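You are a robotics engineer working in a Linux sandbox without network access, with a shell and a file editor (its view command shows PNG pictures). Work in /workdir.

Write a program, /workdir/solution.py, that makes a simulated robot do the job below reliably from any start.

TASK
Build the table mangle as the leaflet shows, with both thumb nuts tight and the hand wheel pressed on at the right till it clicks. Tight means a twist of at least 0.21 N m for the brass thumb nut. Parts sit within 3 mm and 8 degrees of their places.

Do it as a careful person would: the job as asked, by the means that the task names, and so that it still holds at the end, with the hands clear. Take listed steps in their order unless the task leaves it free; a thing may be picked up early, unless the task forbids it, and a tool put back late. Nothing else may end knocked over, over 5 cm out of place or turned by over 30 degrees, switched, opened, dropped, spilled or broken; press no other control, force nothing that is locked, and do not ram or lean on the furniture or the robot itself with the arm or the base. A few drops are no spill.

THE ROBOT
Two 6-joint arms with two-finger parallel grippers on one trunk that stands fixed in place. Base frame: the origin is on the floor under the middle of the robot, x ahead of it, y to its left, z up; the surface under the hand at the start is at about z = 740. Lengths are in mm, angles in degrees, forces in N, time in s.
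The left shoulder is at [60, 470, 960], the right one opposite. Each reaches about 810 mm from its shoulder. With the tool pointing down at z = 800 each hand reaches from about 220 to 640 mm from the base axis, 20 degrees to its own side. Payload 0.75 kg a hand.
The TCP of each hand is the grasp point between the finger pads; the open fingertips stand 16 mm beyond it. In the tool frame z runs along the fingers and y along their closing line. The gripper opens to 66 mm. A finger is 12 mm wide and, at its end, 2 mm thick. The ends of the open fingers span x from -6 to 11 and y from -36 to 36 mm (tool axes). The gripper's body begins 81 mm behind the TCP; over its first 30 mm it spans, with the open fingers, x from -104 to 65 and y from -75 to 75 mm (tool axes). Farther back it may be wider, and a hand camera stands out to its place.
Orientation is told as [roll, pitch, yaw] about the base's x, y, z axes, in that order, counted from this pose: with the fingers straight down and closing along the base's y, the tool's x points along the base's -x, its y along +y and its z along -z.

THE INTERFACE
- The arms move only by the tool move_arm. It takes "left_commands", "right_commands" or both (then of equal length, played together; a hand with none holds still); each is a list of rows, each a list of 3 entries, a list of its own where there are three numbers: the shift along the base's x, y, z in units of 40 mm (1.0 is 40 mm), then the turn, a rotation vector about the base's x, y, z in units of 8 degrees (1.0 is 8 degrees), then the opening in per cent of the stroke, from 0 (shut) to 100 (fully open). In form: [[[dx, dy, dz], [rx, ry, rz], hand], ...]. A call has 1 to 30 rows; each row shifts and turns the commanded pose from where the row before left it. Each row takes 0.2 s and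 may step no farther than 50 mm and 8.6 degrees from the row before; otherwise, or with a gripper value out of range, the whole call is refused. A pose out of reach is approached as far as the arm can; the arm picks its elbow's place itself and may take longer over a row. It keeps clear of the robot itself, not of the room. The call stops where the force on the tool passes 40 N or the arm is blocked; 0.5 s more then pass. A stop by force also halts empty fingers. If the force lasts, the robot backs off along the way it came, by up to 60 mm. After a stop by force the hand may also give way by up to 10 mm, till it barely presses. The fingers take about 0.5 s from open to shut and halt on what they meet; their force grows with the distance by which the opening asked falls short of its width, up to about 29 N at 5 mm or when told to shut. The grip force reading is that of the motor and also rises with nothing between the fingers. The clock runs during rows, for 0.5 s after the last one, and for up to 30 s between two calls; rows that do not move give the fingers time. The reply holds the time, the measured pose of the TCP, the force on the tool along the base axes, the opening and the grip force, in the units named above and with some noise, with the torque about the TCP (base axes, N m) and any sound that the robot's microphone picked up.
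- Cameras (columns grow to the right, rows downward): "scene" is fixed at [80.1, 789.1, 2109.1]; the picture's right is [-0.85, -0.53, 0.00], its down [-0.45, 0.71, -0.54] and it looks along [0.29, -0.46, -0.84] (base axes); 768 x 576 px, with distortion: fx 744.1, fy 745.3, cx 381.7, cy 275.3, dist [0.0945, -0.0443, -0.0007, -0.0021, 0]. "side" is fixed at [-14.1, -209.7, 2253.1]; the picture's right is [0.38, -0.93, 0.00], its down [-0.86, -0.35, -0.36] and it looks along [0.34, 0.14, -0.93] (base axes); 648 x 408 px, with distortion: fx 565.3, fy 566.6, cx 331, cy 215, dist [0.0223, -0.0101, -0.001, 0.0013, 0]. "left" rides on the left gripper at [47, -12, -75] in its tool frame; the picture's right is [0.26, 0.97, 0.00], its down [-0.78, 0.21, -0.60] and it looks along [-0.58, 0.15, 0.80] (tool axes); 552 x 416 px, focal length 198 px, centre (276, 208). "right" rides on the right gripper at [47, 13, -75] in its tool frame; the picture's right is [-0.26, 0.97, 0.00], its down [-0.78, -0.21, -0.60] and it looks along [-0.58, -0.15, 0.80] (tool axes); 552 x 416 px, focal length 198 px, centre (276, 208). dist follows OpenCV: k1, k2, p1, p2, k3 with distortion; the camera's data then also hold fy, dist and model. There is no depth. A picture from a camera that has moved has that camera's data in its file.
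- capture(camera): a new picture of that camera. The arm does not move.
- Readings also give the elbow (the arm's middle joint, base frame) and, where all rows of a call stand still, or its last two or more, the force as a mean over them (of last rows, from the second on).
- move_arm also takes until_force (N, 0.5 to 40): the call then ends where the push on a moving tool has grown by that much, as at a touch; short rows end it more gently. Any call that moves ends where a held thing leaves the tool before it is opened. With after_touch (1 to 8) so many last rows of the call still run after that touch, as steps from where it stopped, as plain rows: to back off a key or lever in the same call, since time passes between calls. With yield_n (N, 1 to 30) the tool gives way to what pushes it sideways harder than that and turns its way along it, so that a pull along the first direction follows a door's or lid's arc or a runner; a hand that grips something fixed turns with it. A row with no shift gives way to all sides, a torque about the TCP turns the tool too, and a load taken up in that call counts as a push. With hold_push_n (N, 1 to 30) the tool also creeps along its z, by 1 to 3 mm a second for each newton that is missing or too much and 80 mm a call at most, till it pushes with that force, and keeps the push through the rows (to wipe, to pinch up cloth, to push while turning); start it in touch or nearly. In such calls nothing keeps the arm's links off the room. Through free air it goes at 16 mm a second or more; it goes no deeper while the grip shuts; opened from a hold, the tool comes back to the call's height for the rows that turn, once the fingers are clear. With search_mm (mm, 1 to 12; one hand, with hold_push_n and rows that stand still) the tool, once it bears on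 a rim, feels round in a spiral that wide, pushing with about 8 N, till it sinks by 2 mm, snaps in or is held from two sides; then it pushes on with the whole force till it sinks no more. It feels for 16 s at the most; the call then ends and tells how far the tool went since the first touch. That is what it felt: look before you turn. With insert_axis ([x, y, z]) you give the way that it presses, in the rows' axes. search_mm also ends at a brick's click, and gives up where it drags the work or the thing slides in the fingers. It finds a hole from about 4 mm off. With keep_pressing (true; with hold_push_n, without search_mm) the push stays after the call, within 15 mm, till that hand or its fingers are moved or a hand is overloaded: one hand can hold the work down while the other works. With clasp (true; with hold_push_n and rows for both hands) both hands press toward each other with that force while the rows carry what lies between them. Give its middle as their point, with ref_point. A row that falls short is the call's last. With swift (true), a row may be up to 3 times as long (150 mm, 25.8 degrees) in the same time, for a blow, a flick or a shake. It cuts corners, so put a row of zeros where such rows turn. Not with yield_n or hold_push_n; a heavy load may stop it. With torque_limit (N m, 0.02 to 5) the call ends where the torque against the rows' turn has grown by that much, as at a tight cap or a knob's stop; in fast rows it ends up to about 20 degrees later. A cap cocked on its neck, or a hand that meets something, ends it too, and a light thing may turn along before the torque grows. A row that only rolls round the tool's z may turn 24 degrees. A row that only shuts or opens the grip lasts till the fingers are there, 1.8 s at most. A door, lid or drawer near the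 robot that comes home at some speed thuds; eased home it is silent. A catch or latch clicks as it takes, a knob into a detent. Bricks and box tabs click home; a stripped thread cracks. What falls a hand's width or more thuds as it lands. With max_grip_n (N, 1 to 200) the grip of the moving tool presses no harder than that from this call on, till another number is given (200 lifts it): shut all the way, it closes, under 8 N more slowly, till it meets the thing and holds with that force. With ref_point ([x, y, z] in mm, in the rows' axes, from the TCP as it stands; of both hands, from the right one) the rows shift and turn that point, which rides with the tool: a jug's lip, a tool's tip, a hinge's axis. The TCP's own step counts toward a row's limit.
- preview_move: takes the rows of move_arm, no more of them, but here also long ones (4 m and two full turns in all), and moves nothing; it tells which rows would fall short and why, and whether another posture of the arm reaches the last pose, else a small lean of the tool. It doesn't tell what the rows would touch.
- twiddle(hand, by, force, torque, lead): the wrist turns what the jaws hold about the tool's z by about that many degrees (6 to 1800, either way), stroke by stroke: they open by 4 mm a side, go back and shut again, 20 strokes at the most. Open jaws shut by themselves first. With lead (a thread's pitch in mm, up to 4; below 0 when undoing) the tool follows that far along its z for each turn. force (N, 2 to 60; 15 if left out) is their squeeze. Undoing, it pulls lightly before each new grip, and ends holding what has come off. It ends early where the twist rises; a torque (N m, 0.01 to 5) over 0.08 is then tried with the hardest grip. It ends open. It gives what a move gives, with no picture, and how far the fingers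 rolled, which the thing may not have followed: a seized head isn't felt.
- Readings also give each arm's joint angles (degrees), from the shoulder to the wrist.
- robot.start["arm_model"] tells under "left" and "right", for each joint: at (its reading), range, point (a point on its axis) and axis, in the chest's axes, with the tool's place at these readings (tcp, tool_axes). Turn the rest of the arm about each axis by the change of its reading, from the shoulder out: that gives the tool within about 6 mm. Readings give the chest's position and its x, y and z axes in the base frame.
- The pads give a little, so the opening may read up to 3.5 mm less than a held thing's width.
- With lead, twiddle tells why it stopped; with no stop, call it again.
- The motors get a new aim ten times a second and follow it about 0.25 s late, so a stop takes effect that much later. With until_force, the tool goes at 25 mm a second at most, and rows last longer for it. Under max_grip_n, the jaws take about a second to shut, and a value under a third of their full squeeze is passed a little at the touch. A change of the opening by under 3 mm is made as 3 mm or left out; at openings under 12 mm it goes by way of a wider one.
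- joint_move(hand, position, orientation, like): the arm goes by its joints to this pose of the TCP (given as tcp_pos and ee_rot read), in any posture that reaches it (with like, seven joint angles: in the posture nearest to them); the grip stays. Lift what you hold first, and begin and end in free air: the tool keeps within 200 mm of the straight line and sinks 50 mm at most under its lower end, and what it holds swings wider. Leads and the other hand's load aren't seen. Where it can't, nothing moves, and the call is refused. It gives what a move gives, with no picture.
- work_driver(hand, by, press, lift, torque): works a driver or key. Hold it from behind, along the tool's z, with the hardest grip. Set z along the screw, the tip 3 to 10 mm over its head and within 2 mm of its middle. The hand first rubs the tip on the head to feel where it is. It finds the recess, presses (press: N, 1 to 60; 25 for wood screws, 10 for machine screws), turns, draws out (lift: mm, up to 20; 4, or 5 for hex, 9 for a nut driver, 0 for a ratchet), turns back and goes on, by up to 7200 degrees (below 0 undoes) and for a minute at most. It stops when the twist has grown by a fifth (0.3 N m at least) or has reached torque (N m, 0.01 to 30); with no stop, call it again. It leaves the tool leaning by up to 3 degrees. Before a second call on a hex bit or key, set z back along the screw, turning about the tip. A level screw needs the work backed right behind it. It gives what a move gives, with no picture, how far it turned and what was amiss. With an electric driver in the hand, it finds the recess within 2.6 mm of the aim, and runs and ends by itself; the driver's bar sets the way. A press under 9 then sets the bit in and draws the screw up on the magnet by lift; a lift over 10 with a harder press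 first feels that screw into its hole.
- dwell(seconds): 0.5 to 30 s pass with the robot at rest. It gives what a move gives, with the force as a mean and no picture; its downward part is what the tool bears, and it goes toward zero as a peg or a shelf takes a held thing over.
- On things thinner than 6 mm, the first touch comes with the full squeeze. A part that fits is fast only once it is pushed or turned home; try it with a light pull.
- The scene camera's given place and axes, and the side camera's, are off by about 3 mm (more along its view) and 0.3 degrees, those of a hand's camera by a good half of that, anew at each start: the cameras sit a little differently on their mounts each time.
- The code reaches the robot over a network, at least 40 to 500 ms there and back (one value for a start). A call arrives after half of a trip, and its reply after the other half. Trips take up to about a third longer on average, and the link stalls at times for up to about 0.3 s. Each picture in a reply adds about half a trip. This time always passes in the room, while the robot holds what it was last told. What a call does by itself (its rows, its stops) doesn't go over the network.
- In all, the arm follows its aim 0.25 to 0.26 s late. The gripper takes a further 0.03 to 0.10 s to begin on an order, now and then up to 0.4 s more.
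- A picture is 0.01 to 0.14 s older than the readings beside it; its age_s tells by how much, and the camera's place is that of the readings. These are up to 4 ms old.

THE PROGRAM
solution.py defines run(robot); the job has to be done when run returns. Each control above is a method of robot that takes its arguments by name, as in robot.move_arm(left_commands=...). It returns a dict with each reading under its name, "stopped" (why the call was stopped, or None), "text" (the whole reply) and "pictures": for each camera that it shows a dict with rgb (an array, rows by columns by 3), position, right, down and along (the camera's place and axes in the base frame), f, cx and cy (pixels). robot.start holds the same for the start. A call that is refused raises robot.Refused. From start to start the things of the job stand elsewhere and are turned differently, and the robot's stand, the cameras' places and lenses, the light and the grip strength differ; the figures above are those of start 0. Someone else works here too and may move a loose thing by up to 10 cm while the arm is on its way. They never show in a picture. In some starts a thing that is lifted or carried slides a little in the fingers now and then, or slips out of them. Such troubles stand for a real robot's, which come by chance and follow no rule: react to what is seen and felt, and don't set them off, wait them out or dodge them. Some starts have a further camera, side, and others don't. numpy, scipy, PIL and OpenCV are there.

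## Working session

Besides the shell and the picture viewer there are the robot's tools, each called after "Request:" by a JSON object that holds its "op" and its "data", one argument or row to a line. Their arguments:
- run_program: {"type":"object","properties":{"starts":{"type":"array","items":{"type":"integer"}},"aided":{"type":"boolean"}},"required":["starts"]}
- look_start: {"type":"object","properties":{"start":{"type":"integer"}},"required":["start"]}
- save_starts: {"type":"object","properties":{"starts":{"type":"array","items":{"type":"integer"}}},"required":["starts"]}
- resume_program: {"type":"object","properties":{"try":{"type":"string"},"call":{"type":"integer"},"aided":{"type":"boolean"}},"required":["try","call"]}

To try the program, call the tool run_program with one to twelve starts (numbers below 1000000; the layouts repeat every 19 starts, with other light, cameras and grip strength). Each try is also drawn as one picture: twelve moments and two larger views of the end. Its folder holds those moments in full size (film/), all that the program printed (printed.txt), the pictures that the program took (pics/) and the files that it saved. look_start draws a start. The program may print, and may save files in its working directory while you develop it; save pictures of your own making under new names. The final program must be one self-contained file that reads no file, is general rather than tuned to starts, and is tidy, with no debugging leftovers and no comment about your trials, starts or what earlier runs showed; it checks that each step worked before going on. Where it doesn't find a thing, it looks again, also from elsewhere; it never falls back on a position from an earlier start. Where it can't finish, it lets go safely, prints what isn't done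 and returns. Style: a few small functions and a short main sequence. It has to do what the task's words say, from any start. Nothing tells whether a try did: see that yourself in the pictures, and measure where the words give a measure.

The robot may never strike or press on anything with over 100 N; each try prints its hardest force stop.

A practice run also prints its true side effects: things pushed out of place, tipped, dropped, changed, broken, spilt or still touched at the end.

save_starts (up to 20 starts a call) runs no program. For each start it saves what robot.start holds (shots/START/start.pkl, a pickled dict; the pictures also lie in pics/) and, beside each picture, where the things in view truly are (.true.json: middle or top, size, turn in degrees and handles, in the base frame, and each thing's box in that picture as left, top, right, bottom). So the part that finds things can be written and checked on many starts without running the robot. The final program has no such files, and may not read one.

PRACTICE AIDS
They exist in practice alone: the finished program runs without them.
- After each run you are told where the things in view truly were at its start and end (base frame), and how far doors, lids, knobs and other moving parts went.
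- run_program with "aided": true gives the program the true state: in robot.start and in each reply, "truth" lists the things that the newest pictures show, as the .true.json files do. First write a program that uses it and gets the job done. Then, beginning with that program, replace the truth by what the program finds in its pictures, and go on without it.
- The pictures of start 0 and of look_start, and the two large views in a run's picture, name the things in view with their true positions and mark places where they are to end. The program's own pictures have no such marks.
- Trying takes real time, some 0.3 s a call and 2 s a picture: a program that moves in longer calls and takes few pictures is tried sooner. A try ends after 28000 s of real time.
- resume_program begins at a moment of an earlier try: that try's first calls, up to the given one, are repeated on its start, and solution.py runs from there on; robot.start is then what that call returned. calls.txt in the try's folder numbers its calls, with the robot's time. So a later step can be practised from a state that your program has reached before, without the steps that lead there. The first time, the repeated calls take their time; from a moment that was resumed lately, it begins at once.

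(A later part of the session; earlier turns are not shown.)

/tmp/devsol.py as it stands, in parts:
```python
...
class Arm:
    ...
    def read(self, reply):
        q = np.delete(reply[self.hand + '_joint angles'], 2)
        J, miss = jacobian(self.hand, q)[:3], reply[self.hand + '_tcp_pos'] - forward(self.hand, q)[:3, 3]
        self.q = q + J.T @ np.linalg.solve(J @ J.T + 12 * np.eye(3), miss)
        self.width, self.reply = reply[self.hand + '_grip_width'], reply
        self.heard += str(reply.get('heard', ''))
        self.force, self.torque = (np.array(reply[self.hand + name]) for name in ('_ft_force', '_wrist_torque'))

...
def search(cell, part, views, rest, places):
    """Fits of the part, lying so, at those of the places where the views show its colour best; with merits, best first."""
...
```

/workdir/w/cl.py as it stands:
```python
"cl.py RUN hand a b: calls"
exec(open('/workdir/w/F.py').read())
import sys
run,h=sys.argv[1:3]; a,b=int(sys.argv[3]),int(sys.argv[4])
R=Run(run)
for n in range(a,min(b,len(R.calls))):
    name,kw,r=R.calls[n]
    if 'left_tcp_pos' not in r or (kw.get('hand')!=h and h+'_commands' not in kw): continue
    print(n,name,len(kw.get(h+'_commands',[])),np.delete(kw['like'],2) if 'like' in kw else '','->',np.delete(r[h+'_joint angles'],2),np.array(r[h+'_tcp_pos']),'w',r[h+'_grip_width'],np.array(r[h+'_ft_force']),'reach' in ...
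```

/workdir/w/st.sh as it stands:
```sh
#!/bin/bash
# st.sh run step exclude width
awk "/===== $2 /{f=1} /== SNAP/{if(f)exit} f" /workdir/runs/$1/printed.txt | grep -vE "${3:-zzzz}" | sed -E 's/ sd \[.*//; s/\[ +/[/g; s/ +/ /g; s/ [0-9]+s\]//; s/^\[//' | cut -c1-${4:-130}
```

```bash
cd /workdir && cat src/e_vision.py
```

```text
# ---------------------------------------------------------------- seeing

# Colours beside the table's: centre and spread of log(R/G), log(B/G) and log(G). Tin mirrors the room, in several tones.
COLOURS = {'green': ((-0.52, -0.16, -1.0), (0.22, 0.2, 1.0)),
           'red': ((1.1, -0.13, -1.7), (0.5, 0.35, 1.5)),
           'wood': ((0.37, -0.46, -1.1), (0.19, 0.24, 1.3)),
           'brass': ((0.36, -1.22, -0.8), (0.38, 0.4, 1.3)),
           'black': ((-0.02, 0.1, -1.8), (0.15, 0.18, 0.75)),
           'grey': ((-0.05, 0.13, -0.9), (0.1, 0.09, 0.55)),
           'tin': ((-0.06, 0.17, -0.05), (0.1, 0.055, 0.7),
                   (0.04, 0.09, -0.9), (0.13, 0.09, 0.4),
                   (0.24, -0.07, -1.1), (0.07, 0.1, 0.45))}
Tracing = collections.namedtuple('Tracing', 'points normals inner')


def sample(image, pixels):
    """Interpolated values at an array of pixel rows."""
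    return cv2.remap(image, pixels.astype(np.float32), None, cv2.INTER_LINEAR, borderMode=cv2.BORDER_REPLICATE)


class Camera:
    """A hand camera at a pose of the tool, with the fingers before it."""

    def __init__(self, arm, tool):
        self.focal, self.centre, self.in_tool, self.width = arm.focal, arm.centre, arm.camera_in_tool(), arm.width
        self.pose = tool @ self.in_tool

    def tool(self):
        return self.pose @ inv(self.in_tool)

    def eye(self):
        return self.pose[:3, 3]

    def pixels(self, points):
        local = carry(inv(self.pose), points)
        return self.focal * local[..., :2] / np.maximum(local[..., 2:], 1e-3) + self.centre

    def rays(self, pixels):
        """Rays of unit depth through the pixels."""
        return np.c_[(pixels - self.centre) / self.focal, np.ones(len(pixels))] @ self.pose[:3, :3].T

    def shows(self, points, others=()):
        """Which points lie in the picture, hidden neither by the hand nor by other bodies."""
        pixels = self.pixels(points)
        seen = (pixels > 4).all(1) & (pixels < 2 * self.centre - [5, 28]).all(1)
        for body in [Body(FINGER, T) for T in finger_poses(self.tool(), self.width)] + list(others):
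            i = np.flatnonzero(seen)
            rays, to = points[i] - self.eye(), body.middle() - self.eye()
            i = i[norm(np.cross(unit(rays), to), axis=1) < body.shape.radius]
            if len(i):
                seen[i] = body.cast(self.eye(), points[i] - self.eye())[0] > 0.995
        return seen


def camera_pose(picture):
    T = shift(*picture['position'])
    T[:3, :3] = Rotation.from_matrix(np.transpose([picture[k] for k in ('right', 'down', 'along')])).as_matrix()
    return T


class View(Camera):
    """A picture of a hand camera."""

    def __init__(self, arm, picture):
        super().__init__(arm, arm.tool())
        self.hand, self.q, self.rgb = arm.hand, arm.q, np.float32(picture['rgb'])
        self.as_read = inv(forward(self.hand, self.q)) @ camera_pose(picture)
        self.pose = arm.drift @ self.pose_with(arm.errors)
        self.tones, self.shares = None, {}

    def pose_with(self, errors):
        """The camera's pose, given the arm's errors: those of the joints, the camera's mount and the base."""
        return shift(*errors[12:]) @ forward(self.hand, self.q + errors[:6]) @ self.as_read @ pose_of(errors[6:12])

    def balance(self, table, usual):
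        """Takes the table's colour in this picture as the measure for all colours."""
        spots = carry(table, np.array(list(itertools.product(range(-220, 160, 8), range(-450, 450, 8), [0]))))
        logs = np.log(cv2.GaussianBlur(self.rgb, (0, 0), 0.6) + 6)
        tones = np.dstack([logs[..., 0] - logs[..., 1], logs[..., 2] - logs[..., 1], logs[..., 1]])
        found = sample(tones, np.vstack([self.pixels(spots[self.shows(spots)]), self.centre])[None])[0]
        found = found[found[:, 2] > np.percentile(found[:, 2], 90) - 0.4]
        level = np.median(found, axis=0) if len(found) > 100 else np.zeros(3)
        if usual is not None:
            level = np.r_[usual[:2], level[2] if abs(level - usual)[:2].max() < 0.05 and len(found) > 100 else usual[2]]
        self.tones = np.float32(tones - level)
        return level

    def share(self, colour):
        """How much each pixel looks like the colour, from 0 to 1."""
        if colour not in self.shares:
            tones = np.float32(COLOURS[colour]).reshape(-1, 2, 3)
            off = np.min([(((self.tones - centre) / spread) ** 2).sum(2) for centre, spread in tones], axis=0)
            self.shares[colour] = 1 / (1 + off ** 3 / 8)
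        return self.shares[colour]


def outline(view, body, others, reach):
    """Edge samples that the view should show: model points, pixels, outward normals, inner colours."""
    shape, eye = body.shape, view.eye()
    if isinstance(shape, Tracing):
        points, normals, inner = (column[view.shows(carry(body.pose, shape.points), others)] for column in shape)
        return points, view.pixels(carry(body.pose, points)), normals, inner
    sight = carry(inv(body.pose), eye[None]) - shape.points
    a, b = (sight * shape.face_a).sum(1) > 0, (sight * shape.face_b).sum(1) > 0
    i = np.flatnonzero((a != b) | (a & b & shape.sharp))
    points = carry(body.pose, shape.points[i])
    depth = (points - eye) @ view.pose[:3, 2]
    keep = (depth > 20) & (body.cast(eye, points - eye)[0] > 1 - 0.4 / norm(points - eye, axis=1))
    i, points, depth = i[keep], points[keep], depth[keep, None]
    pixels = view.pixels(points)
    normals = unit(view.pixels(points + shape.along[i] @ body.pose[:3, :3].T * 0.1) - pixels)[:, ::-1] * [1, -1]
    (t1, c1, n1), (t2, c2, n2) = (body.cast(eye, view.rays(pixels + s * normals)) for s in (1.2, -1.2))
    jump = abs(np.minimum(t1, 999) - np.minimum(t2, 999)) > 0.07 * depth[:, 0]
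    keep = (c1 != c2) | jump | ((c1 != '') & ((n1 * n2).sum(1) < 0.85)) | (shape.edge_colour[i] == 'hole')
    normals[t1 < t2] *= -1
    inner = np.where(c1 == c2, '', np.where(t1 < t2, c1, c2))
    for s in (-min(reach, 3) - 1, 0, 2):
        keep[keep] = view.shows((eye + depth * view.rays(pixels + s * normals))[keep], others)
    i = i[keep]
    out, rim = unit(shape.face_a[i] + shape.face_b[i]), unit(np.cross(shape.along[i], sight[i]))
    out = np.where((a != b)[i, None], rim * np.sign((rim * out).sum(1, keepdims=True)), out)
    points = shape.cores[i] + shape.rounding[i] * out
    return points, view.pixels(carry(body.pose, points)), normals[keep], inner[keep]


def find_edges(view, pixels, normals, inner, reach):
    """Distance along each normal to the edge in the picture, and whether there is one.

    Far-reaching searches go by the colour inside, near ones by any change."""
    steps = np.arange(-reach - 1, reach + 1.01, 0.5)
    lines = pixels[:, None] + steps[:, None] * normals[:, None]
    profile = sample(view.rgb, lines)
    strength = norm(profile[:, 2:] - profile[:, :-2], axis=2) / np.sqrt(4 * profile.mean((1, 2)) + 1)[:, None]
    if reach > 3:
        strength[inner == ''] = 0
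        for colour in set(inner) & set(COLOURS):
            share = sample(view.share(colour), lines[inner == colour])
            strength[inner == colour] = 4 * (share[:, :-2] - share[:, 2:])
    steps = steps[1:-1]
    best = np.clip((strength * np.exp(-0.5 * (steps / reach) ** 2)).argmax(1), 1, len(steps) - 2)
    a, b, c = (strength[np.arange(len(best)), best + k] for k in (-1, 0, 1))
    offset = steps[best] + 0.25 * np.clip((a - c) / np.minimum(a - 2 * b + c, -1e-6), -2, 2)
    return offset, (b >= a) & (b >= c) & (b > 0.4)


def trace(view, body, others):
    """The body's edges just as the view shows them; they can stand for its shape while it moves little before the camera."""
    points, pixels, normals, inner = outline(view, body, others, 2)
    offset, found = find_edges(view, pixels, normals, inner, 2)
    depth = carry(inv(view.pose) @ body.pose, points)[:, 2:]
    points = carry(inv(body.pose), view.eye() + depth * view.rays(pixels + offset[:, None] * normals))
    return Tracing(points[found], normals[found], inner[found])


class Fit:
    """Moves a body so that its edges meet those in the views.

    doubt tells how far it may be off in shift and turn, along the axes of the pose pivot."""

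    def __init__(self, body, views, others, doubt, pivot, reaches=(3, 2, 2), step=np.zeros(6)):
        self.pivot, self.step = pivot, step
        self.body = Body(body.shape, pivot @ pose_of(step) @ inv(pivot) @ body.pose)
        self.prior = self.weight = np.diag(1 / np.maximum(doubt, 1e-3) ** 2)
        self.expected, self.score = 0, 0
        for reach in reaches:
            matches = [m for m in (self.match(view, others, reach) for view in views) if m]
            for _ in range(3):
                self.improve(matches, reach)
                self.body.pose = self.pivot @ pose_of(self.step) @ inv(self.pivot) @ body.pose
            self.expected = sum(m[4] for m in matches)
            self.met = sum((abs(self.misses(*m[:4])) < reach / 2).sum() for m in matches)
            self.score = self.met / (self.expected + 10)
        self.pose = self.body.pose

    def match(self, view, others, reach):
        points, pixels, normals, inner = outline(view, self.body, others, reach)
        if len(points) > 5:
            offset, found = find_edges(view, pixels, normals, inner, reach)
            return view, points[found], normals[found], (pixels + offset[:, None] * normals)[found], len(points)

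    def misses(self, view, points, normals, targets):
        return ((targets - view.pixels(carry(self.body.pose, points))) * normals).sum(1)

    def improve(self, matches, reach):
        """One robust Gauss-Newton step."""
        self.weight, pull = self.prior.copy(), -self.prior @ self.step
        for view, points, normals, targets, count in matches:
            miss, world = self.misses(view, points, normals, targets), carry(self.body.pose, points)
            local = carry(inv(view.pose), world)
            slope = np.c_[normals, -(normals * local[:, :2]).sum(1) / local[:, 2]] * view.focal / local[:, 2:]
            slope = slope @ view.pose[:3, :3].T @ self.pivot[:3, :3]
            J = np.c_[slope, np.radians(np.cross(carry(inv(self.pivot), world) - self.step[:3], slope))]
            w = 1 / (1 + (miss / (0.3 * reach)) ** 2) / (0.3 * reach) ** 2 / max(1, count / 40)
            self.weight += J.T @ (J * w[:, None])
            pull += J.T @ (miss * w)
        self.step = self.step + np.linalg.solve(self.weight, pull)


def best_fit(body, views, others, doubt, pivot, reaches=(3, 3, 2, 2)):
    """Like Fit, but begun from the most promising of many trial steps."""
    random, starts = np.random.default_rng(0), [np.zeros(6)]
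    outlines = [(view, *outline(view, body, others, 3)) for view in views]
    outlines = [(view, *(a[::len(a) // 120 + 1] for a in arrays)) for view, *arrays in outlines if len(arrays[0]) > 5]

    def merit(steps):
        poses, total = pivot @ pose_of(steps) @ inv(pivot) @ body.pose, -0.004 * ((steps / doubt) ** 2).sum(1)
        for view, points, _, normals, inner in outlines:
            within, beyond = (view.pixels(carry(poses, points)) + s * normals for s in (-1.8, 1.8))
            fit = np.tanh(norm(np.sqrt(sample(view.rgb, within)) - np.sqrt(sample(view.rgb, beyond)), axis=2) / 2)
            for colour in set(inner) & set(COLOURS):
                a, b = (sample(view.share(colour), pixels[:, inner == colour]) for pixels in (within, beyond))
                fit[:, inner == colour] += 0.7 * (a - b) + 0.3 * a
            total += fit.mean(1) / len(outlines)
        return total

    steps = random.normal(size=(1500, 6)) * doubt
    steps = steps[np.argsort(-merit(steps))[:25]]
    for scale in (0.25, 0.1):
        trials = steps[:, None] + random.normal(size=(len(steps), 40, 6)) * doubt * scale
        merits = merit(trials.reshape(-1, 6)).reshape(len(steps), -1)
        steps = trials[np.arange(len(steps)), merits.argmax(1)][np.argsort(-merits.max(1))]
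    for step in steps:
        if len(starts) < 4 and all(norm((step - start) / doubt) > 0.8 for start in starts[1:]):
            starts.append(step)
    fits = [Fit(body, views, others, doubt, pivot, reaches, step) for step in starts]
    return max(fits, key=lambda fit: fit.score + 0.5 * merit(fit.step[None])[0])


def cautious_fit(body, views, others, usual, wide, pivot, reaches=(3, 2, 2)):
    """A fit within the usual doubt, unless one within the wide doubt is clearly better."""
    near, far = Fit(body, views, others, usual, pivot, reaches), best_fit(body, views, others, wide, pivot, reaches)
    return far if far.score > 1.15 * near.score and far.met > 1.15 * near.met + 6 else near


def cover(body, view, doubt, random):
    """The camera's pose, up to far off the view's, at which the body's outline encloses its colour best."""
    colour, steps = body.shape.colours[0], np.zeros((1, 6))
    points, _, normals, inner = outline(view, body, [], 3)
    chosen = random.permutation(np.flatnonzero(inner == colour))[:200]
    if len(chosen) < 20:
        return view.pose
    points, normals = carry(inv(view.pose) @ body.pose, points[chosen]), normals[chosen]
    for scale, blur, keep in ((1, 5, 100), (0.3, 3.5, 40), (0.15, 2.5, 15), (0.07, 1.5, 1)):
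        steps = steps[random.integers(len(steps), size=3000)] + random.normal(size=(3000, 6)) * doubt * scale
        share, pixels = cv2.GaussianBlur(view.share(colour), (0, 0), blur), view.pixels(carry(view.pose @ pose_of(steps), points))
        merit = (sample(share, pixels - blur * normals) - sample(share, pixels + blur * normals)).mean(1)
        steps = steps[np.argsort(0.002 * ((steps / doubt) ** 2).sum(1) - merit)[:keep]]
    return view.pose @ inv(pose_of(steps[0]))


def evidence(body, view, others):
    """How many more of the body's edges and colours the view shows than chance would."""
    _, pixels, normals, inner = outline(view, body, others, 2)
    if not len(pixels):
        return 0
    offset, found = find_edges(view, pixels, normals, inner, 2)
    shares = [sample(view.share(colour), (pixels - 1.2 * normals)[None, inner == colour])
              for colour in set(inner) & set(COLOURS)]
    return (found & (abs(offset) < 1.3)).sum() - 0.35 * len(pixels) + sum((share - 0.5).sum() for share in shares)


def plan_view(shape, rest):
    """Points on top of the resting shape that have its main colour, and points around it."""
    body, corners = Body(shape, rest), carry(rest, shape.corners)
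    low, high = corners.min(0), corners.max(0)
    spacing, margin = np.prod((high - low)[:2]) ** 0.5 / 8, 0.3 * high[2] + 2
    axes = [np.arange(a - margin - spacing, b + margin + 2 * spacing, spacing) for a, b in zip(low[:2], high[:2])]
    grid = np.array(list(itertools.product(*[a - a.mean() + m for a, m in zip(axes, (low + high) / 2)], [0])))
    eye = np.array([0, 0, 1e5])
    depth, colour, _ = body.cast(eye, grid - eye)
    distance = norm(grid[:, None] - grid[colour != ''], axis=2).min(1)
    inside = colour == shape.colours[0]
    ring = grid[(distance > margin + spacing / 2) & (distance <= margin + 1.5 * spacing)]
    return eye + depth[inside, None] * (grid[inside] - eye), ring + [0, 0, high[2] / 2]


def spot(view, shape, rest, places, others):
    """Poses on the table at which the resting shape would cover its colour best, with that measure."""
    share, (inside, ring) = view.share(shape.colours[0]), plan_view(shape, rest)
    anchor = inside[norm(inside - inside.mean(0), axis=1).argmin()]
    places = places + [0, 0, anchor[2]]
    places = places[sample(share, view.pixels(places)) > 0.4]
    places = places[view.shows(places, others)]
    for body in others:
        places = places[body.shape.gap(carry(inv(body.pose), places), 10) > 6]
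    if not len(places):
        return []
    turns = turn(Z, np.arange(0, 360, min(15, 500 / shape.radius))) @ shift(*-anchor)
    scores = np.array([sample(share, view.pixels(places[:, None] + carry(T, inside))).mean(1)
                       - sample(share, view.pixels(places[:, None] + carry(T, ring))).mean(1) for T in turns])
    found = []
    while len(found) < 3 and scores.max() > 0.25:
        k, i = np.unravel_index(scores.argmax(), scores.shape)
        found.append((scores[k, i], shift(*places[i]) @ turns[k] @ rest))
        scores[:, norm(places - places[i], axis=1) < shape.radius] = 0
    return found
```

```bash
cd /workdir && python - <<'E'
import glob,re
for d in sorted(glob.glob('runs/0[456][0-9]_start*')):
    try: t=open(d+'/printed.txt').read()
    except: continue
    L=[l for l in t.splitlines() if l.strip()]
    ev=[]
    for i,l in enumerate(L):
        if 'slipped out of the fingers' in l:
            mv=[m for m in L[:i] if re.search(r'(take|pass|put|lay):[lr]',m)]
            prev=[m for m in L[max(0,i-6):i] if not m.startswith('the') and 'EVENT' not in m and '!cpu' not in m]
            ev.append(l.replace(' slipped out of the fingers','')[4:]+' ['+(re.search(r'(take|pass|put|lay):[lr]',mv[-1]).group(0) if mv else '')+' after '+(prev[-1].split()[1][:8] if prev else '')+']')
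    if ev: print(d[5:], ev, 'DONE' if 'ALL DONE' in t else 'FAILED' if 'FAILED' in t else '-')
E
```

```text
042_start28 ['top bar [put:l after 677s]]'] FAILED
042_start29 ['thumb nut [take:l after 1297s]]'] -
044_start45 ['top bar [put:l after 322s]]'] -
047_start42 ['bearing [put:l after 356s]]'] FAILED
052_start63 ['top bar [take:l after 428s]]', 'top bar [put:l after 465s]]'] DONE
052_start72 ['drip pan [pass:r after 241s]]'] FAILEDTraceback (most recent call last):
  File "<stdin>", line 11, in <module>
IndexError: list index out of range
```

```bash
cd /workdir && w/st.sh 066_start143 0 'XXXX' 200 | grep -v 'search\|beside\|sight ' | tail -60; grep -n "def pan_ways" -A32 src/g_parts.py; grep -n "^PAN\b\|^PAN =" -A4 src/d_models.py; grep -n "^FRAME" -B8 -A6 src/d_models.py
```

```text
85 ===== 0 drip pan 0
85 take:r c1.0 w2 t48 az102v L30 z1
94 loose drip pan right 0.58 276 [-0.6 -1.9 0.9 -0. 0. -0.4]
94 settle [-1.8 -2.1 -0.4 0.1 -0.1 -0.5]
95 glide [1.1 0.6 -0.1 -0.1 0. -0.1]
96 loose drip pan right 0.53 233 [0.2 0. 0.3 -0.1 -0.1 -0.5]
97 settle [1.3 0.3 0.1 -0.1 -0.2 -0.2]
98 width 2.3 2.0 30.0 [1.7 0.2 0.4 -0.1 -0.5 0.1]
99 held drip pan right 0.40 104 [0.2 0.3 -0. 0.7 0.1 0.2]
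101 held drip pan right 0.62 89 [-0. -0. 0. -0.3 0. 0. ]
101 pass:r c1.1 w2 t88 az9v L29 z255 >pass:l c0.4 w2 t23 az-6v L36 z255
108 held drip pan right 0.43 62 [0. 0.1 0. -0.5 0.1 0.2]
113 loose drip pan left 0.49 146 [1.6 0. -0.9 0.2 0.2 -0.3]
113 settle [0.8 -0.6 -1.8 0.4 0.1 -0.3]
114 glide [-0.4 -0.3 -0.7 -0.1 -0.2 -0.4]
115 loose drip pan left 0.43 117 [0.7 0. -0.2 -0.2 -0.3 -0.3]
116 settle [-0.7 -1.2 -0.3 -0.3 -0.3 -0.3]
117 width 2.3 2.0 29.6 [-0.2 -0.7 -0.6 -0.3 -0.2 -0.2]
118 held drip pan left 0.45 48 [-0.1 0.2 0.2 0.8 -0.2 0. ]
128 held drip pan left 0.63 46 [-0. 0. 0. 0. 0. 0.1]
128 put:l c3.3 w2 t29 az-41^ L11 z26
132 held drip pan left 0.36 26 [-0. 0.2 0. -0.2 -0. 0.1]
132 frame left 0.72 115 [-0.1 0.6 -0.1 -0.1 0. -0. ]
135 frame right 0.69 336 [0.3 0.2 0. 0. 0.1 0.2]
135 aside drip pan right 0.64 220 [-0.1 -0.3 -1.6 -0.6 1.4 -0.3]
141 approach [-0.2 -0.1 -1.2 -0.1 0.2 -0.2] [0. 0. 0.]
145 approach [-1.8 -1. -0.4 -0.2 0.2 0.2] [0.1 0.1 0.8]
146 thread [-1.8 -0.2 -1. -0.1 0.3 0.3] 2.3 [-1.8 1.7 0.1]
147 thread [-1.6 -0.2 -0.2 -0.1 0.2 0.2] 2.3 [-2.2 2.1 0.1]
148 thread [-1. -0.4 -0.2 -0.1 0.2 0.3] 2.3 [-2.6 2.3 -0.6]
149 thread [-0.7 -0.9 0.3 -0.2 0.1 0.3] 2.3 [-1.8 1.8 -1. ]
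150 thread [-2. -0.5 -0.6 -0.2 0.2 0.4] 2.3 [-2.1 2.3 -0.8]
151 thread [-1.3 -0.5 -1.3 -0.1 0.2 0.3] 2.3 [-2.4 1.9 0.7]
152 thread [-1.5 -0.7 -0.1 -0.1 0.2 0.3] 2.3 [-2.1 1.8 -0.2]
153 thread [-0.9 0.3 -0.4 -0.2 0.2 0.4] 2.3 [-1.7 1.1 0.7]
154 thread [-1.1 0. -0.8 -0.1 0.1 0.3] 2.3 [-2. 2.3 -0.1]
155 thread [-1.6 -0.3 -0.3 -0.1 0.2 0.3] 2.3 [-2.2 2.6 0. ]
156 thread [-2. -1. 0.6 -0.1 0.1 0.3] 2.3 [-2.8 1.4 -0.2]
157 thread [-0.7 0.4 -0.2 -0.1 0.2 0.4] 2.3 [-2.2 1.5 -0.1]
158 thread [-1.5 -1.3 0.2 -0.1 0.1 0.2] 2.3 [-2.7 1.9 -0.5]
159 thread [-0.8 -0.2 0.2 -0.1 0. 0.3] 2.3 [-2.4 2.4 -0.6]
160 thread [-0.8 0.1 -0.5 -0. 0.2 0.3] 2.3 [-2.4 1.3 -0.2]
161 thread [-1.5 -0.9 -0.3 -0.1 0.1 0.2] 2.3 [-3.1 2.6 0.8]
162 thread [-1.5 -0.6 -1.1 -0.1 0.2 0.4] 2.3 [-2.7 1.7 -0.9]
163 thread [-0.6 -0.6 -1.3 -0.1 0.1 0.3] 2.3 [-2.3 2.2 -0.2]
164 thread [-0.8 -0.3 -0.4 -0. 0.1 0.2] 2.3 [-3.1 1.9 0.1]
165 thread [-1.2 -0.8 -1.6 -0. 0.1 0.3] 2.3 [-2.7 1.4 -1. ]
166 held drip pan left 0.36 26 [0. 0.1 -0. -0. 0. -0. ]
166 frame left 0.60 36 [0.2 -0.3 -0.1 0. -0. -0. ]
170 approach [-2.3 -0.7 -1.5 -0. -0.1 -0.1] [0. 0. 0.]
174 approach [-1. -0.8 -0.5 0. 0.2 0. ] [1.6 0.5 1.1]
175 slide 5.1 6.4 [-1.5 -1.2 5.1 -0. 0.3 0.1] [-1.2 -1.5 -0.3]
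176 slide 3.2 4.4 [-1.2 -0.8 3.2 0.2 0.1 -0.5] [3.8 -2.4 0.9]
177 slide 0.6 2.4 [-1.6 -0.1 0.6 0.2 0.2 -0.3] [2.7 -2.2 1.5]
178 held drip pan left 0.34 25 [0. 0.1 -0. -0. 0. -0.1]
178 frame left 0.61 19 [0.1 0. -0. 0. 0. 0. ]
178 misfit [1.9 1. ]
182 frame left 0.59 136 [0.2 -0. -0.2 0. 0. -0. ]
182 seat drip pan left 0.75 269 [-2.1 1.7 0.5 -0.3 5.4 2. ]
94:def pan_ways():
95-    """From the front, led by its round corners; with its far side raised, the hand needs less reach."""
96-    tipped = [(a / 12, shift(-28.3, 0, 12) @ turn(Y, -a) @ shift(29)) for a in (0, 8, 16, 24)]
97-    return [(cost, [shift(-111, 0, 29) @ T, shift(0, -0.6, 12) @ T, shift(0, -0.6, 2) @ T]) for cost, T in tipped]
98-
99-
100-def slide_ways(side, floor, shorts):
101-    """Down between the posts; where the arm cannot follow all the way, the part slides the rest."""
102-    return [(short / 12 + (short > 80), way_down(shift(0, 95 * side, floor), 168.8 - floor, 186 - floor, short)) for short in shorts]
103-
104-
105-def buffer_ways(block):
106-    return [(short / 4, way_down(block @ shift(z=19.5), 27.3, 45, short)) for short in (0, 4, 8, 12)]
107-
108-
109-def roller_ways(height, gate):
110-    return [(abs(roll) / 30, [shift(z=218) @ turn(Y, roll), shift(z=gate) @ turn(Y, roll * (gate > 150)), shift(z=height)])
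111-            for roll in (0, -20, 20)]
112-
113-
114-def bar_ways():
115-    return [(abs(a) / 6, way_down(shift(z=166.3 + 0.5 * abs(a)) @ turn(Y, a), 27, 42)) for a in (0, -5, 5, -10, 10)]
116-
117-
118-def nut_ways(side):
119-    return [(0, way_down(shift(-19.5 * side, 95 * side, 181.3), 12.5, 32))]
120-
121-
122-def board_ways():
123-    tipped = [(a / 6 + short / 8, shift(-52, 0, 67.6 + 0.2 * a) @ turn(Y, a), short) for a in (0, 4, 8) for short in (0, 4, 8)]
124-    return [(cost, [shift(-20, 0, 38) @ T, shift(z=19) @ T, shift(z=short) @ T]) for cost, T, short in tipped]
125-
126-
45:PAN = Shape(tin=tray(23.4, 78.5, [(0.8, 0), (3.5, 2), (5.5, 5), (5.5, 23.8), (3.5, 23.8)]))
46-BEARING = Shape(1, wood=[box(-11.9, 11.9, -8.75, 8.75, 0, 14.8), *mirrored(box(-17.8, 17.8, 8.75, 12.45, 0, 14.8), Y),
47-                         *mirrored(box(5.7, 11.9, -8.75, 8.75, 14.8, 26.7), X),
48-                         *both_ways(box(5.7, 17.8, 8.75, 12.45, 14.8, 26.7))])
49-GREY_ROLLER = Shape(grey=[axle(20, -75, 75)], steel=[axle(4.9, -137, 111), axle(3.5, -141, -137, 4.9),
28-    centres = np.repeat([[x, y, 0], [-x, y, 0], [-x, -y, 0], [x, -y, 0]], 4, axis=0)
29-    angles = np.arange(16) * 30 - np.arange(16) // 4 * 30
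30-    sections = carry(turn(Z, angles), np.insert(profile, 1, 0, axis=1)) + centres[:, None]
31-    return [np.vstack(sections[:, :2]), *np.hstack([sections[:, 1:], np.roll(sections[:, 1:], 1, axis=0)])]
32-
33-
34-# The frame's origin lies on the table, midway between the slots; y runs along the rollers.
35-# Each part has the frame's axes as it sits in the mangle, but for the wheel, whose axis is z.
36:FRAME = Shape(1.5, green=[box(-69.7, 49.3, -124.6, 124.6, 1.3, 10.4), *mirrored(box(-26.4, 26.4, 87.2, 102.9, 10.4, 49.5), Y),
37-                          *mirrored(box(-63.7, -26.4, 87.2, 102.9, 10.4, 66.6), Y),
38-                          *both_ways(box(12.6, 26.4, 87.2, 102.9, 49.5, 166.3))],
39-              steel=[*mirrored(rod(3.85, 66.6, 80.4, -52, 95), Y), *mirrored(rod(3.85, 80.4, 83.8, -52, 95, 2.6), Y),
40-                     rod(2.7, 166.3, 191, -19.5, 95), rod(2.7, 166.3, 191, 19.5, -95)])
41-LEAFLET_ZONE = Shape(white=[np.vstack([box(95, 450, -620, 50, 0, 0), box(260, 450, -620, 50, 280, 280)])])
42-OFF_TABLE = Shape(air=[box(-500, -264, -900, 900, -9, 99), *mirrored(box(-500, 500, 648, 900, -9, 99), Y)])
```

```bash
cd /workdir && for d in runs/06[0-9]_start*; do echo -n "$(basename $d) "; w/st.sh $(basename $d) 0 'XXXX' 200 | awk '/put:/{p=$2" "$5" "$6" "$7" "$8} / slide /{s=$0} /seat drip/{sub(/.*slide [^[]*/,"",s); sub(/\].*/,"]",s); $1="";$2="";$3="";$4="";$5=""; printf "%s | %s |%s ;", p, s, $0}'; echo; done | sed -E 's/ +/ /g'
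```

```text
060_start108 put:l t15 az-54v L11 z16 | [-0.2 -0. -0.5 0.1 0.2 0. ] | 0.47 188 [-0.7 0.1 -1.7 -1.2 -1.7 0.1] ;
060_start109 put:l t14 az-56v L10 z16 | [-0.5 -0.4 -0.3 0. 0. 0. ] | 0.61 218 [-0.7 0.1 0. 0.2 -0.6 1. ] ;
060_start110 put:l t17 az-20^ L3 z20 | [-0.6 -0.3 -0.4 -0. 0.1 -0.2] | 0.48 93 [-0.5 -0. -0.8 -1. 1.6 -0.8] ;
060_start111 put:l t14 az-56v L11 z16 | [3.5 -2.5 1.9 -0.6 -0.9 -0.2] | 0.34 116 [0.7 1. 0.9 -0. 0.7 0. ] ;
061_start112 put:l t17 az-21^ L13 z22 | [1.2 -0.3 -0.1 -0.2 -0.2 -0.1] | 0.68 130 [-0.2 -0. -2.9 -1.2 -2.1 -0.7] ;
061_start113 put:l t18 az-20^ L14 z22 | [-1.2 1. -4.5 0.3 0.3 -0.1] | 0.69 125 [-1.6 0. -0.6 0.2 -1.3 -0.1] ;
061_start114 put:l t17 az-20^ L15 z22 | [-1.1 -0.1 -1.3 0.1 0.1 -0.1] | 0.67 117 [-1.5 0. -0.6 -0.1 -1.2 -0.2] ;
061_start115 put:l t33 az-48^ L2 z26 | [-0.2 1.3 -3.2 0. 0.3 0.4] | 0.66 146 [-1.7 1.2 0.1 1.7 1.9 1.3] ;
061_start116 put:l t26 az-30^ L16 z26 | [-0.5 -0.3 0. -0.1 0. -0.1] | 0.76 171 [-1.7 0. 2.1 -0.1 -0. 0.1] ;
061_start117 put:l t14 az-55v L11 z18 | [0.7 0.4 -0.4 0.1 -0.3 -0.2] | 0.62 177 [-0.8 0. 1.1 0.4 2.6 -0.3] ;
061_start118 put:l t18 az-21^ L15 z22 | [-0.5 -0.7 -0.1 -0.1 0. -0.1] | 0.67 133 [-1.3 -0. -0.9 0. -1.4 -0.1] ;
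061_start119 put:l t27 az-27^ L12 z26 | [-2. 0.1 -0.9 -0.1 0.1 0. ] | 0.71 139 [-2.7 -0. 0.8 0.6 2.3 0.1] ;
061_start120 put:l t15 az-56v L10 z18 | [-0.6 1. -1.1 0.1 0.3 0. ] | 0.62 210 [-1. 0. 0.3 0.4 4.2 0.5] ;
061_start121 put:l t15 az-54v L12 z19 | [-0.5 -1.5 -0.9 -0.2 0. -0. ] | 0.63 169 [-2.7 -0.6 1. 1.4 2.1 0.5] ;
061_start122 put:l t15 az-57v L12 z18 | [-0.3 0.2 0.6 0. 0. -0.1] | 0.63 199 [-1.5 0.8 0.3 0.3 2.9 -0.6] ;
061_start123 put:l t31 az-39v L5 z26 | [-0.3 1.2 -1.9 0.4 0.1 -0.1] | 0.71 175 [-1.1 -0.7 -0.8 0.6 -0.3 0.4] ;
062_start113 put:l t18 az-23^ L14 z22 | [-1.2 0.4 0.6 0. 0.1 0.1] | 0.67 206 [0.3 -0.1 -0.4 -0.9 -1.1 0.2] ;
062_start115 
062_start116 put:l t18 az-22^ L14 z22 | [-0.4 -0.9 -0.4 0. 0.1 0. ] | 0.68 212 [0.4 -0.5 -0.3 -0.2 -0.9 0.5] ;
062_start117 put:l t18 az-22^ L16 z22 | [-1.4 0.6 0.6 0.2 0.4 -0.2] | 0.64 181 [0.9 -0.4 -0.9 -0.8 -2.8 -0.5] ;
062_start119 put:l t29 az-38^ L12 z26 | [-1. 0.3 -0.6 0. 0.2 0.1] | 0.72 223 [-1.9 -0.5 -0. -1.1 2.4 -0.5] ;
062_start123 put:l t35 az-46^ L-1 z26 | [-0.7 0.7 0.1 0.1 0. -0.1] | 0.61 261 [-0.6 -0.4 -0. 1. -1.4 0.6] ;
063_start124 put:l t25 az-17^ L17 z26 | [-0.5 1.2 -3.6 0.1 0.3 -0. ] | 0.75 218 [-2.2 -0.4 0.4 -0.3 1.8 -0.7] ;
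063_start125 put:l t18 az-19^ L16 z22 | [-0.4 -0.6 0.2 0. 0. -0.1] | 0.52 132 [-0.5 -0.2 -2.1 -2.6 -1.3 -1.4] ;
063_start126 put:l t17 az-23^ L12 z22 | [-0.8 -1.1 -0.9 -0.2 0.1 -0.4] | 0.58 155 [-0.5 0.7 -2. -1.7 -1.7 -1.7] ;
063_start127 put:l t14 az-56v L10 z18 | [-1.1 1.3 0.6 0.2 0. -0. ] | 0.63 297 [-0.1 -0. 0.1 -0.5 -1.2 0.4] ;
063_start128 put:l t14 az-56v L10 z18 | [-1.1 -0.3 -1.3 -0.1 0.1 -0.1] | 0.64 280 [-1.3 -0.1 0.8 0.5 -0.7 0.4] ;
063_start129 
063_start130 put:l t15 az-56v L11 z18 | [-0.8 0.9 -3.2 0.2 0.2 0.1] | 0.73 325 [-1. -0.6 -0.4 0.6 -0.9 0.2] ;
063_start131 put:l t17 az-21^ L14 z22 | [-0.1 -0.2 -1.1 -0.1 0.1 -0.1] | 0.72 215 [-1. -0.2 0.4 -0.1 -0.7 -0.3] ;
063_start132 put:l t18 az-20^ L14 z23 | [-0. -0.3 -0.1 0. -0. -0.2] | 0.70 200 [-1.2 0.3 0.4 -0.5 -0.3 -0. ] ;
063_start133 put:l t18 az-21^ L16 z22 | [-0.5 -0.6 0.5 0.3 0.3 -0.1] | 0.64 186 [-1. -0.6 -0.6 -0.4 -0.8 -0.6] ;
063_start134 put:l t34 az-47^ L1 z26 | [-0.9 0.4 -1. 0.1 0.3 0. ] | 0.62 237 [0. -0.5 -0.7 -0. 2. -0.3] ;
063_start135 put:l t24 az-15^ L17 z26 | [-2.2 -0.3 0.1 0.1 0.3 -0.1] | 0.69 207 [-0.1 -0.4 0.2 -0.7 1.8 -1.2] ;
064_start129 put:l t27 az-29^ L12 z26 | [-0.3 0.1 -1.6 0. 0.2 -0. ] | 0.69 201 [-2. -0.6 0.9 -0.9 1.8 -0.6] ;
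065_start129 put:l t31 az-38^ L9 z26 | [-0.6 0.1 0.6 0.2 0.1 0.1] | 0.74 232 [-1.9 -0.6 0.7 -0.7 2. -0.3] ;
066_start136 put:l t17 az-21^ L15 z22 | [-0.5 0.1 -1.8 0.1 0. -0.1] | 0.57 141 [-0.2 -0.4 -2.9 -1.6 -1.8 -1. ] ;
066_start137 put:l t19 az-20^ L16 z22 | [-0.7 0.3 0.4 0.2 0.2 0. ] | 0.67 194 [-0.4 -0.3 -0.4 -0.5 -1. -0.3] ;
066_start138 put:l t31 az-38^ L10 z26 | [-2.3 0.8 -4.3 0.4 0.4 -0.2] | 0.57 160 [-0.5 1.3 -1.1 0.9 2.8 0.8] ;
066_start139 put:l t14 az-57v L9 z18 | [-0.2 -0. -0.2 -0.1 -0.1 -0. ] | 0.61 265 [-0.2 0.2 1. 0.1 -0.8 0.3] ;
066_start140 put:l t18 az-20^ L15 z22 | [0.6 0.9 -0.8 0. -0.1 0.1] | 0.64 178 [-0.8 0.2 -1.2 -0.1 -1.3 -0.6] ;
066_start141 put:l t15 az-56v L12 z18 | [0.1 0.8 -0.8 0.1 -0.1 0.2] | 0.69 313 [0.5 0.1 -0. 0.3 2.3 -0. ] ;
066_start142 put:l t34 az-47^ L0 z26 | [-1. 0.8 -1.5 0.1 0.3 -0.1] | 0.70 270 [0.1 0.7 -1.9 0.3 0.6 0.6] ;
066_start143 put:l t29 az-41^ L11 z26 | [-1.6 -0.1 0.6 0.2 0.2 -0.3] | 0.75 269 [-2.1 1.7 0.5 -0.3 5.4 2. ] ;
066_start144 put:l t16 az-22^ L15 z22 | [0.5 0.3 -2.7 -0.1 -0. 0. ] | 0.61 171 [-0.6 0.5 -1.2 -1. -1.1 -0.2] ;
066_start148 put:l t30 az-38^ L11 z27 | [-0.2 0.4 -0.9 0. 0.1 -0. ] | 0.57 216 [-0.3 0.3 0.2 0.2 -2. 0.3] ;
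066_start153 put:l t34 az-48^ L0 z26 | [-0.4 0. 0.4 -0.1 0. 0.1] | 0.65 221 [0.1 -1.3 -0.9 -0.9 3.7 -0.1] ;
066_start157 put:l t31 az-37^ L10 z26 | [-1. -0.9 -0.2 -0.1 0.3 0.1] | 0.64 178 [1.3 0.5 -2.7 1.8 1.2 0.8] ;
```

```bash
cd /workdir && python - <<'E'
import glob,re
for d in sorted(glob.glob('runs/0[456][0-9]_start*')):
    try: t=open(d+'/printed.txt').read()
    except: continue
    L=[l for l in t.splitlines() if l.strip()]
    ev=[]
    for i,l in enumerate(L):
        if 'slipped out of the fingers' in l:
            mv=[m for m in L[:i] if re.search(r'(take|pass|put|lay):[lr]',m)]
            ev.append(l.replace(' slipped out of the fingers','')[4:]+' ['+(re.search(r'(take|pass|put|lay):[lr]',mv[-1]).group(0) if mv else '')+']')
    if ev: print(d[5:], ev, 'DONE' if 'ALL DONE' in t else 'FAILED' if 'FAILED' in t else '-')
E
```

```text
042_start28 ['top bar [put:l]'] FAILED
042_start29 ['thumb nut [take:l]'] -
044_start45 ['top bar [put:l]'] -
047_start42 ['bearing [put:l]'] FAILED
052_start63 ['top bar [take:l]', 'top bar [put:l]'] DONE
052_start72 ['drip pan [pass:r]'] FAILED
053_start72 ['drip pan [pass:r]', 'bearing [lay:l]', 'bearing [put:l]', 'pressure block [lay:l]', 'pressure block [put:l]', 'buffer [put:r]', 'buffer [put:l]', 'top bar [put:l]', 'thumb nut [lay:r]', 'thumb nut [put:l]', 'feed board [pass:l]'] FAILED
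054_start79 ['thumb nut [lay:r]', 'thumb nut [take:l]'] DONE
054_start80 ['buffer [put:l]'] DONE
054_start85 ['thumb nut [take:r]'] DONE
060_start110 ['pressure block [take:r]', 'buffer [put:r]'] DONE
060_start111 ['pressure block [take:l]'] DONE
061_start112 ['pressure block [take:l]', 'thumb nut [take:r]'] DONE
061_start113 ['drip pan [pass:r]'] DONE
061_start118 ['bearing [lay:l]', 'feed board [pass:l]', 'feed board [pass:l]', 'hand wheel [put:r]'] DONE
062_start116 ['drip pan [pass:r]'] -
062_start117 ['drip pan [pass:r]'] -
063_start124 ['hand wheel [put:r]'] DONE
063_start125 ['pressure block [put:r]'] DONE
063_start128 ['pressure block [take:l]', 'pressure block [put:l]', 'feed board [pass:l]'] DONE
063_start131 ['drip pan [pass:r]', 'buffer [put:l]'] DONE
063_start134 ['top bar [put:l]', 'thumb nut [put:r]'] DONE
063_start135 ['pressure block [take:l]', 'feed board [pass:l]'] DONE
066_start139 ['feed board [put:r]'] FAILED
066_start144 ['feed board [pass:l]'] FAILED
066_start148 ['drip pan [pass:r]', 'hand wheel [put:r]'] DONE
```

```bash
cd /workdir && python w/cl.py 066_start143 left 174 183 | cut -c1-240; python w/pics.py 066_start143 166 178 182; cat src/f_arm.py | sed -n 1,175p
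```

```text
174 move_arm 1  -> [ 36.3  48.   73.    0.1  31.3 120.1] [553.1 106.7 785. ] w 2.3 [-2.8  2.1 -0.7] False 241.2
175 move_arm 1  -> [ 36.3  48.5  72.6   0.4  31.3 119.9] [554.3 106.8 781.7] w 2.3 [-4.   0.6 -1. ] False 241.9
176 move_arm 1  -> [ 36.2  48.7  72.7   0.5  30.9 119.1] [554.5 107.5 779.8] w 2.3 [ 1.  -0.3  0.2] False 242.7
177 move_arm 1  -> [ 36.1  48.9  72.8   0.5  30.8 119.2] [554.1 108.  777.3] w 2.3 [-0.1 -0.1  0.8] False 243.5
179 move_arm 1  -> [ 36.1  48.9  72.8   0.5  30.8 119.3] [554.1 108.  777.2] w 2.3 [ 0.9 -0.4 -0.6] False 244.8
180 move_arm 2  -> [ 36.1  48.9  72.8   0.6  30.8 119.2] [554.1 108.  777.2] w 24.3 [-0.1 -1.8  0.4] False 245.9
181 move_arm 5  -> [ 36.1  41.6  79.3   0.6  31.4 119.2] [539.  119.1 813.6] w 24.3 [ 2.3 -2.2 -1.3] False 247.6
# ---------------------------------------------------------------- moving one arm

STROKE = 66.0
ROW_GRAIN = np.repeat([0.1, 0.01], 3)  # to which the robot rounds a row's shift and turn
ARM_WEIGHTS = np.array([9.5, 6.9, 3.7])  # N, lumped at the elbow, the wrist and the TCP
SOFTNESS = np.array([0, 0.171, 0.14, 0.53, 0.4, 0])  # degrees that each joint sags under 1 N m
GIVE = np.array([0.8, 0.27, 0.3, 1.2, 0.37, 0])  # the same for what the hand pushes against
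FRICTION, FRICTION_GROWTH = np.array([0.07, 0.29, 0.45, 0.19, 0.2, 0.14]), np.array([0, 0.082, 0, 0, 0, 0])
MOST_STRAIN = 11.2  # N m; near this torque the shoulder rises slowly, beyond it not at all
MOST_WAIST_TORQUE = 7.7
ROUGH, FINE = np.array([4, 4, 6, 2, 2, 2]), np.array([1.5, 1.5, 2, 1.5, 1.5, 1.5])


class Stopped(Trouble):
    """The robot ended a move early."""


class Arm:
    """One arm. Poses are true ones; joint angles are as the arm reads them.

    A joint sags under its load, and only moves once its aim is far enough ahead to overcome
    its friction; so all aims lead by that much."""

    def __init__(self, robot, hand):
        self.robot, self.hand = robot, hand
        self.errors, self.drift, self.opening, self.load, self.heard = np.zeros(15), np.eye(4), 100, None, ''
        self.read(robot.start)
        self.forget_aim()
        picture = robot.start['pictures'][hand]
        self.focal, self.centre = picture['f'], np.array([picture['cx'], picture['cy']])
        self.mount = inv(forward(hand, self.q)) @ camera_pose(picture)
        self.table_tone = None

    def read(self, reply):
        q = np.delete(reply[self.hand + '_joint angles'], 2)
        J, miss = jacobian(self.hand, q)[:3], reply[self.hand + '_tcp_pos'] - forward(self.hand, q)[:3, 3]
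        self.q = q + J.T @ np.linalg.solve(J @ J.T + 12 * np.eye(3), miss)
        self.width, self.reply = reply[self.hand + '_grip_width'], reply
        self.heard += str(reply.get('heard', ''))
        self.force, self.torque = (np.array(reply[self.hand + name]) for name in ('_ft_force', '_wrist_torque'))

    def base(self):
        return self.drift @ shift(*self.errors[12:])

    def tool(self, q=None):
        return self.base() @ forward(self.hand, (self.q if q is None else q) + self.errors[:6])

    def load_pose(self):
        return self.tool() @ self.load.in_tool

    def joints(self, tool, bend=None):
        bend = self.q[4] if bend is None else bend
        return inverse(self.hand, inv(self.base()) @ tool, bend) - self.errors[:6]

    def camera_in_tool(self):
        return self.mount @ pose_of(self.errors[6:12])

    def pieces(self, q, width):
        """Shapes of the arm, with their poses at joint angles q and the spacing to test them at."""
        upper, fore, _, tool = (self.base() @ link for link in links(self.hand, q + self.errors[:6]))
        return [(UPPER_LINK, upper, 25), (FORE_LINK, fore, 12), *hand_pieces(self.hand, tool, width)]

    def bodies(self):
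        return [Body(shape, pose) for shape, pose, _ in self.pieces(self.q, self.width)]

    def torques(self, q, load=None):
        """What each joint has to bear against gravity."""
        load = load or self.load
        nudged = links(self.hand, np.asarray(q)[..., None, :] + 0.01 * np.eye(7, 6))[1:]
        energy = np.stack([link[..., 2, 3] for link in nudged], -1) @ (ARM_WEIGHTS + [0, 0, load.weight if load else 0])
        return np.degrees(energy[..., :6] - energy[..., 6:]) / 10

    def strain(self, q, load=None):
        return -self.torques(q, load)[..., 1]

    def aims(self, q, heading):
        """Joint aims that leave the arm at q, each joint having last moved the way of its heading."""
        torques = self.torques(q)
        return q + SOFTNESS * torques + heading * (FRICTION + FRICTION_GROWTH * abs(torques))

    def forget_aim(self):
        self.aim, self.aim_known, self.heading = forward(self.hand, self.q), False, np.zeros(6)

    def take_in(self, reply):
        self.read(reply)
        if reply['stopped'] or 'out of reach' in reply['text']:
            self.forget_aim()
        if reply['stopped']:
            raise Stopped(f'the {self.hand} arm was {reply["stopped"]}')

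    def send(self, aims, lengths, fingers=None, **options):
        """Sets the fingers, if asked, and plays rows that lead through the poses; each takes at least its length in rows."""
        rows = []
        if fingers is not None:
            self.opening = float(np.clip(100 * fingers / STROKE, 0, 100))
            rows.append([[0, 0, 0], [0, 0, 0], self.opening])
        for aim, length in zip(aims, lengths):
            step = step_between(self.aim, aim)
            for left in range(int(max(norm(step[:3]) / 48, norm(step[3:]) / 8.3, length)) + 1, 0, -1):
                step = np.round(step_between(self.aim, aim) / left / ROW_GRAIN) * ROW_GRAIN
                rows.append([(step[:3] / 40).tolist(), (step[3:] / 8).tolist(), self.opening])
                self.aim = stepped(self.aim, step)
        for i in range(0, len(rows), 30):
            try:
                self.take_in(self.robot.move_arm(**{self.hand + '_commands': rows[i:i + 30]}, **options))
            except self.robot.Refused as refusal:
                self.forget_aim()
                raise Trouble(f'the {self.hand} arm refused a move: {refusal}')

    def set_fingers(self, width, **options):
        self.send([self.aim], [0], width, **options)

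    def drive(self, path, pace=0, push=np.zeros(3), **options):
        """Goes through the joint angles of the path; each takes one row, or pace rows if that is more.

        The joints lead by as much more as they give way when the hand exerts the force push."""
        path = np.array(path)
        if np.isnan(path).any() or abs(np.diff([self.q, *path], axis=0)).max() > 45:
            raise Trouble(f'the {self.hand} arm cannot go that way')
        if not self.aim_known:
            self.joint_move(self.q)
        steps, headings = np.diff([self.q, *path], axis=0), []
        for step in steps:
            self.heading = np.where(abs(step) > 0.04 / len(path), np.sign(step), self.heading * 0.5 ** (1 / len(path)))
            headings.append(self.heading)
        rising_rate = np.maximum(2.2 * (MOST_STRAIN + 0.3 - self.strain(path)), 0.3)
        lead = GIVE * np.degrees(push @ jacobian(self.hand, path[-1])[:3]) / 1000
        self.send(forward(self.hand, self.aims(path, np.array(headings)) + lead),
                  np.maximum(-steps[:, 1] / rising_rate, pace - 1), **options)

    def joint_move(self, q):
        """Returns whether the robot took the move."""
        heading = np.clip(q - self.q, -1, 1)
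        aim = self.aims(q, heading)
        tool = forward(self.hand, aim)
        angles = Rotation.from_matrix((tool @ turn(Y, 180))[:3, :3]).as_euler('xyz', degrees=True)
        try:
            reply = self.robot.joint_move(hand=self.hand, position=tool[:3, 3].tolist(),
                                          orientation=angles.tolist(), like=np.insert(aim, 2, 0).tolist())
        except self.robot.Refused:
            return False
        self.aim, self.aim_known, self.heading = tool, True, heading
        self.take_in(reply)
        return True

    def swing(self, q):
        """Goes straight through joint space to joint angles nearby; by rows where the shoulder needs time."""
        heavy = q[1] < self.q[1] - 2 and self.strain([self.q, q]).max() > 8.7
        if heavy or not self.joint_move(q):
            self.drive(fill_in([self.q, q], 30)[1:])
        if abs(q - self.q).max() > 40:
            raise Trouble(f'the {self.hand} arm did not get where it was sent')

    def glide(self, goal, spacing=8, **options):
        """Goes straight to the tool pose, by about spacing mm a row."""
        start, step = self.tool(), step_between(self.tool(), goal)
        count = int(max(norm(step[:3]), 2 * norm(step[3:])) / spacing) + 1
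        self.drive(self.joints(np.array([stepped(start, step * (k + 1) / count) for k in range(count)])), **options)

    def settle(self, goal, within=FINE, tries=6, point=np.eye(4)):
        """Corrects until the pose point, which rides with the tool, is where the goal puts it.

        Returns the step that is left."""
        for k in range(tries + 1):
            here = self.tool() @ point
            miss = step_between(here, goal @ point)
            if norm(miss / within) < 1 or k == tries:
                return miss
            J = step_between(here, self.tool(self.q + 0.01 * np.eye(6)) @ point).T / 0.01 / within[:, None]
            damping = np.diag([1, 3, 1, 1, 1, 1]) * 0.06 / within[3] ** 2
            self.drive([self.q + np.linalg.solve(J.T @ J + damping, J.T @ (miss / within))])


def hand_pieces(hand, tool, width):
    return [(PALM[hand], tool, 9), *[(FINGER, pose, 4) for pose in finger_poses(tool, width)]]
```

View /tmp/a.jpg

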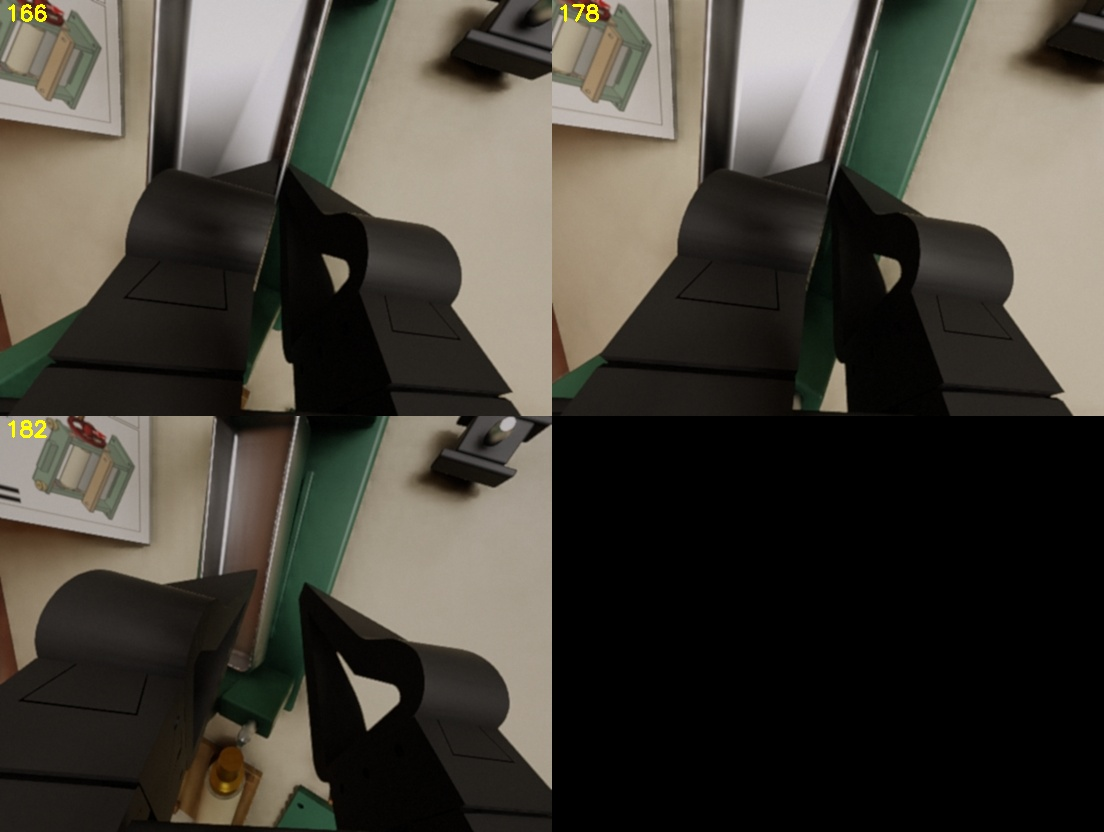

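```bash
cd /workdir && cat > solution.py <<'E'
def tr(robot,tag):
    r=robot.capture(camera='left')
    t=r['truth']
    t=t if isinstance(t,list) else sum([v if isinstance(v,list) else [v] for v in t.values()],[])
    print(tag,[x for x in t if 'pan' in str(x)[:60]])
def run(robot):
    Z=[0,0,0]
    tr(robot,'held')
    robot.move_arm(left_commands=[[Z,Z,36.4]]*2)
    tr(robot,'open')
    robot.move_arm(left_commands=[[[-15/200,11/200,40/200],Z,36.4]]*5)
    tr(robot,'out')
E
```

```text
(no output)
```

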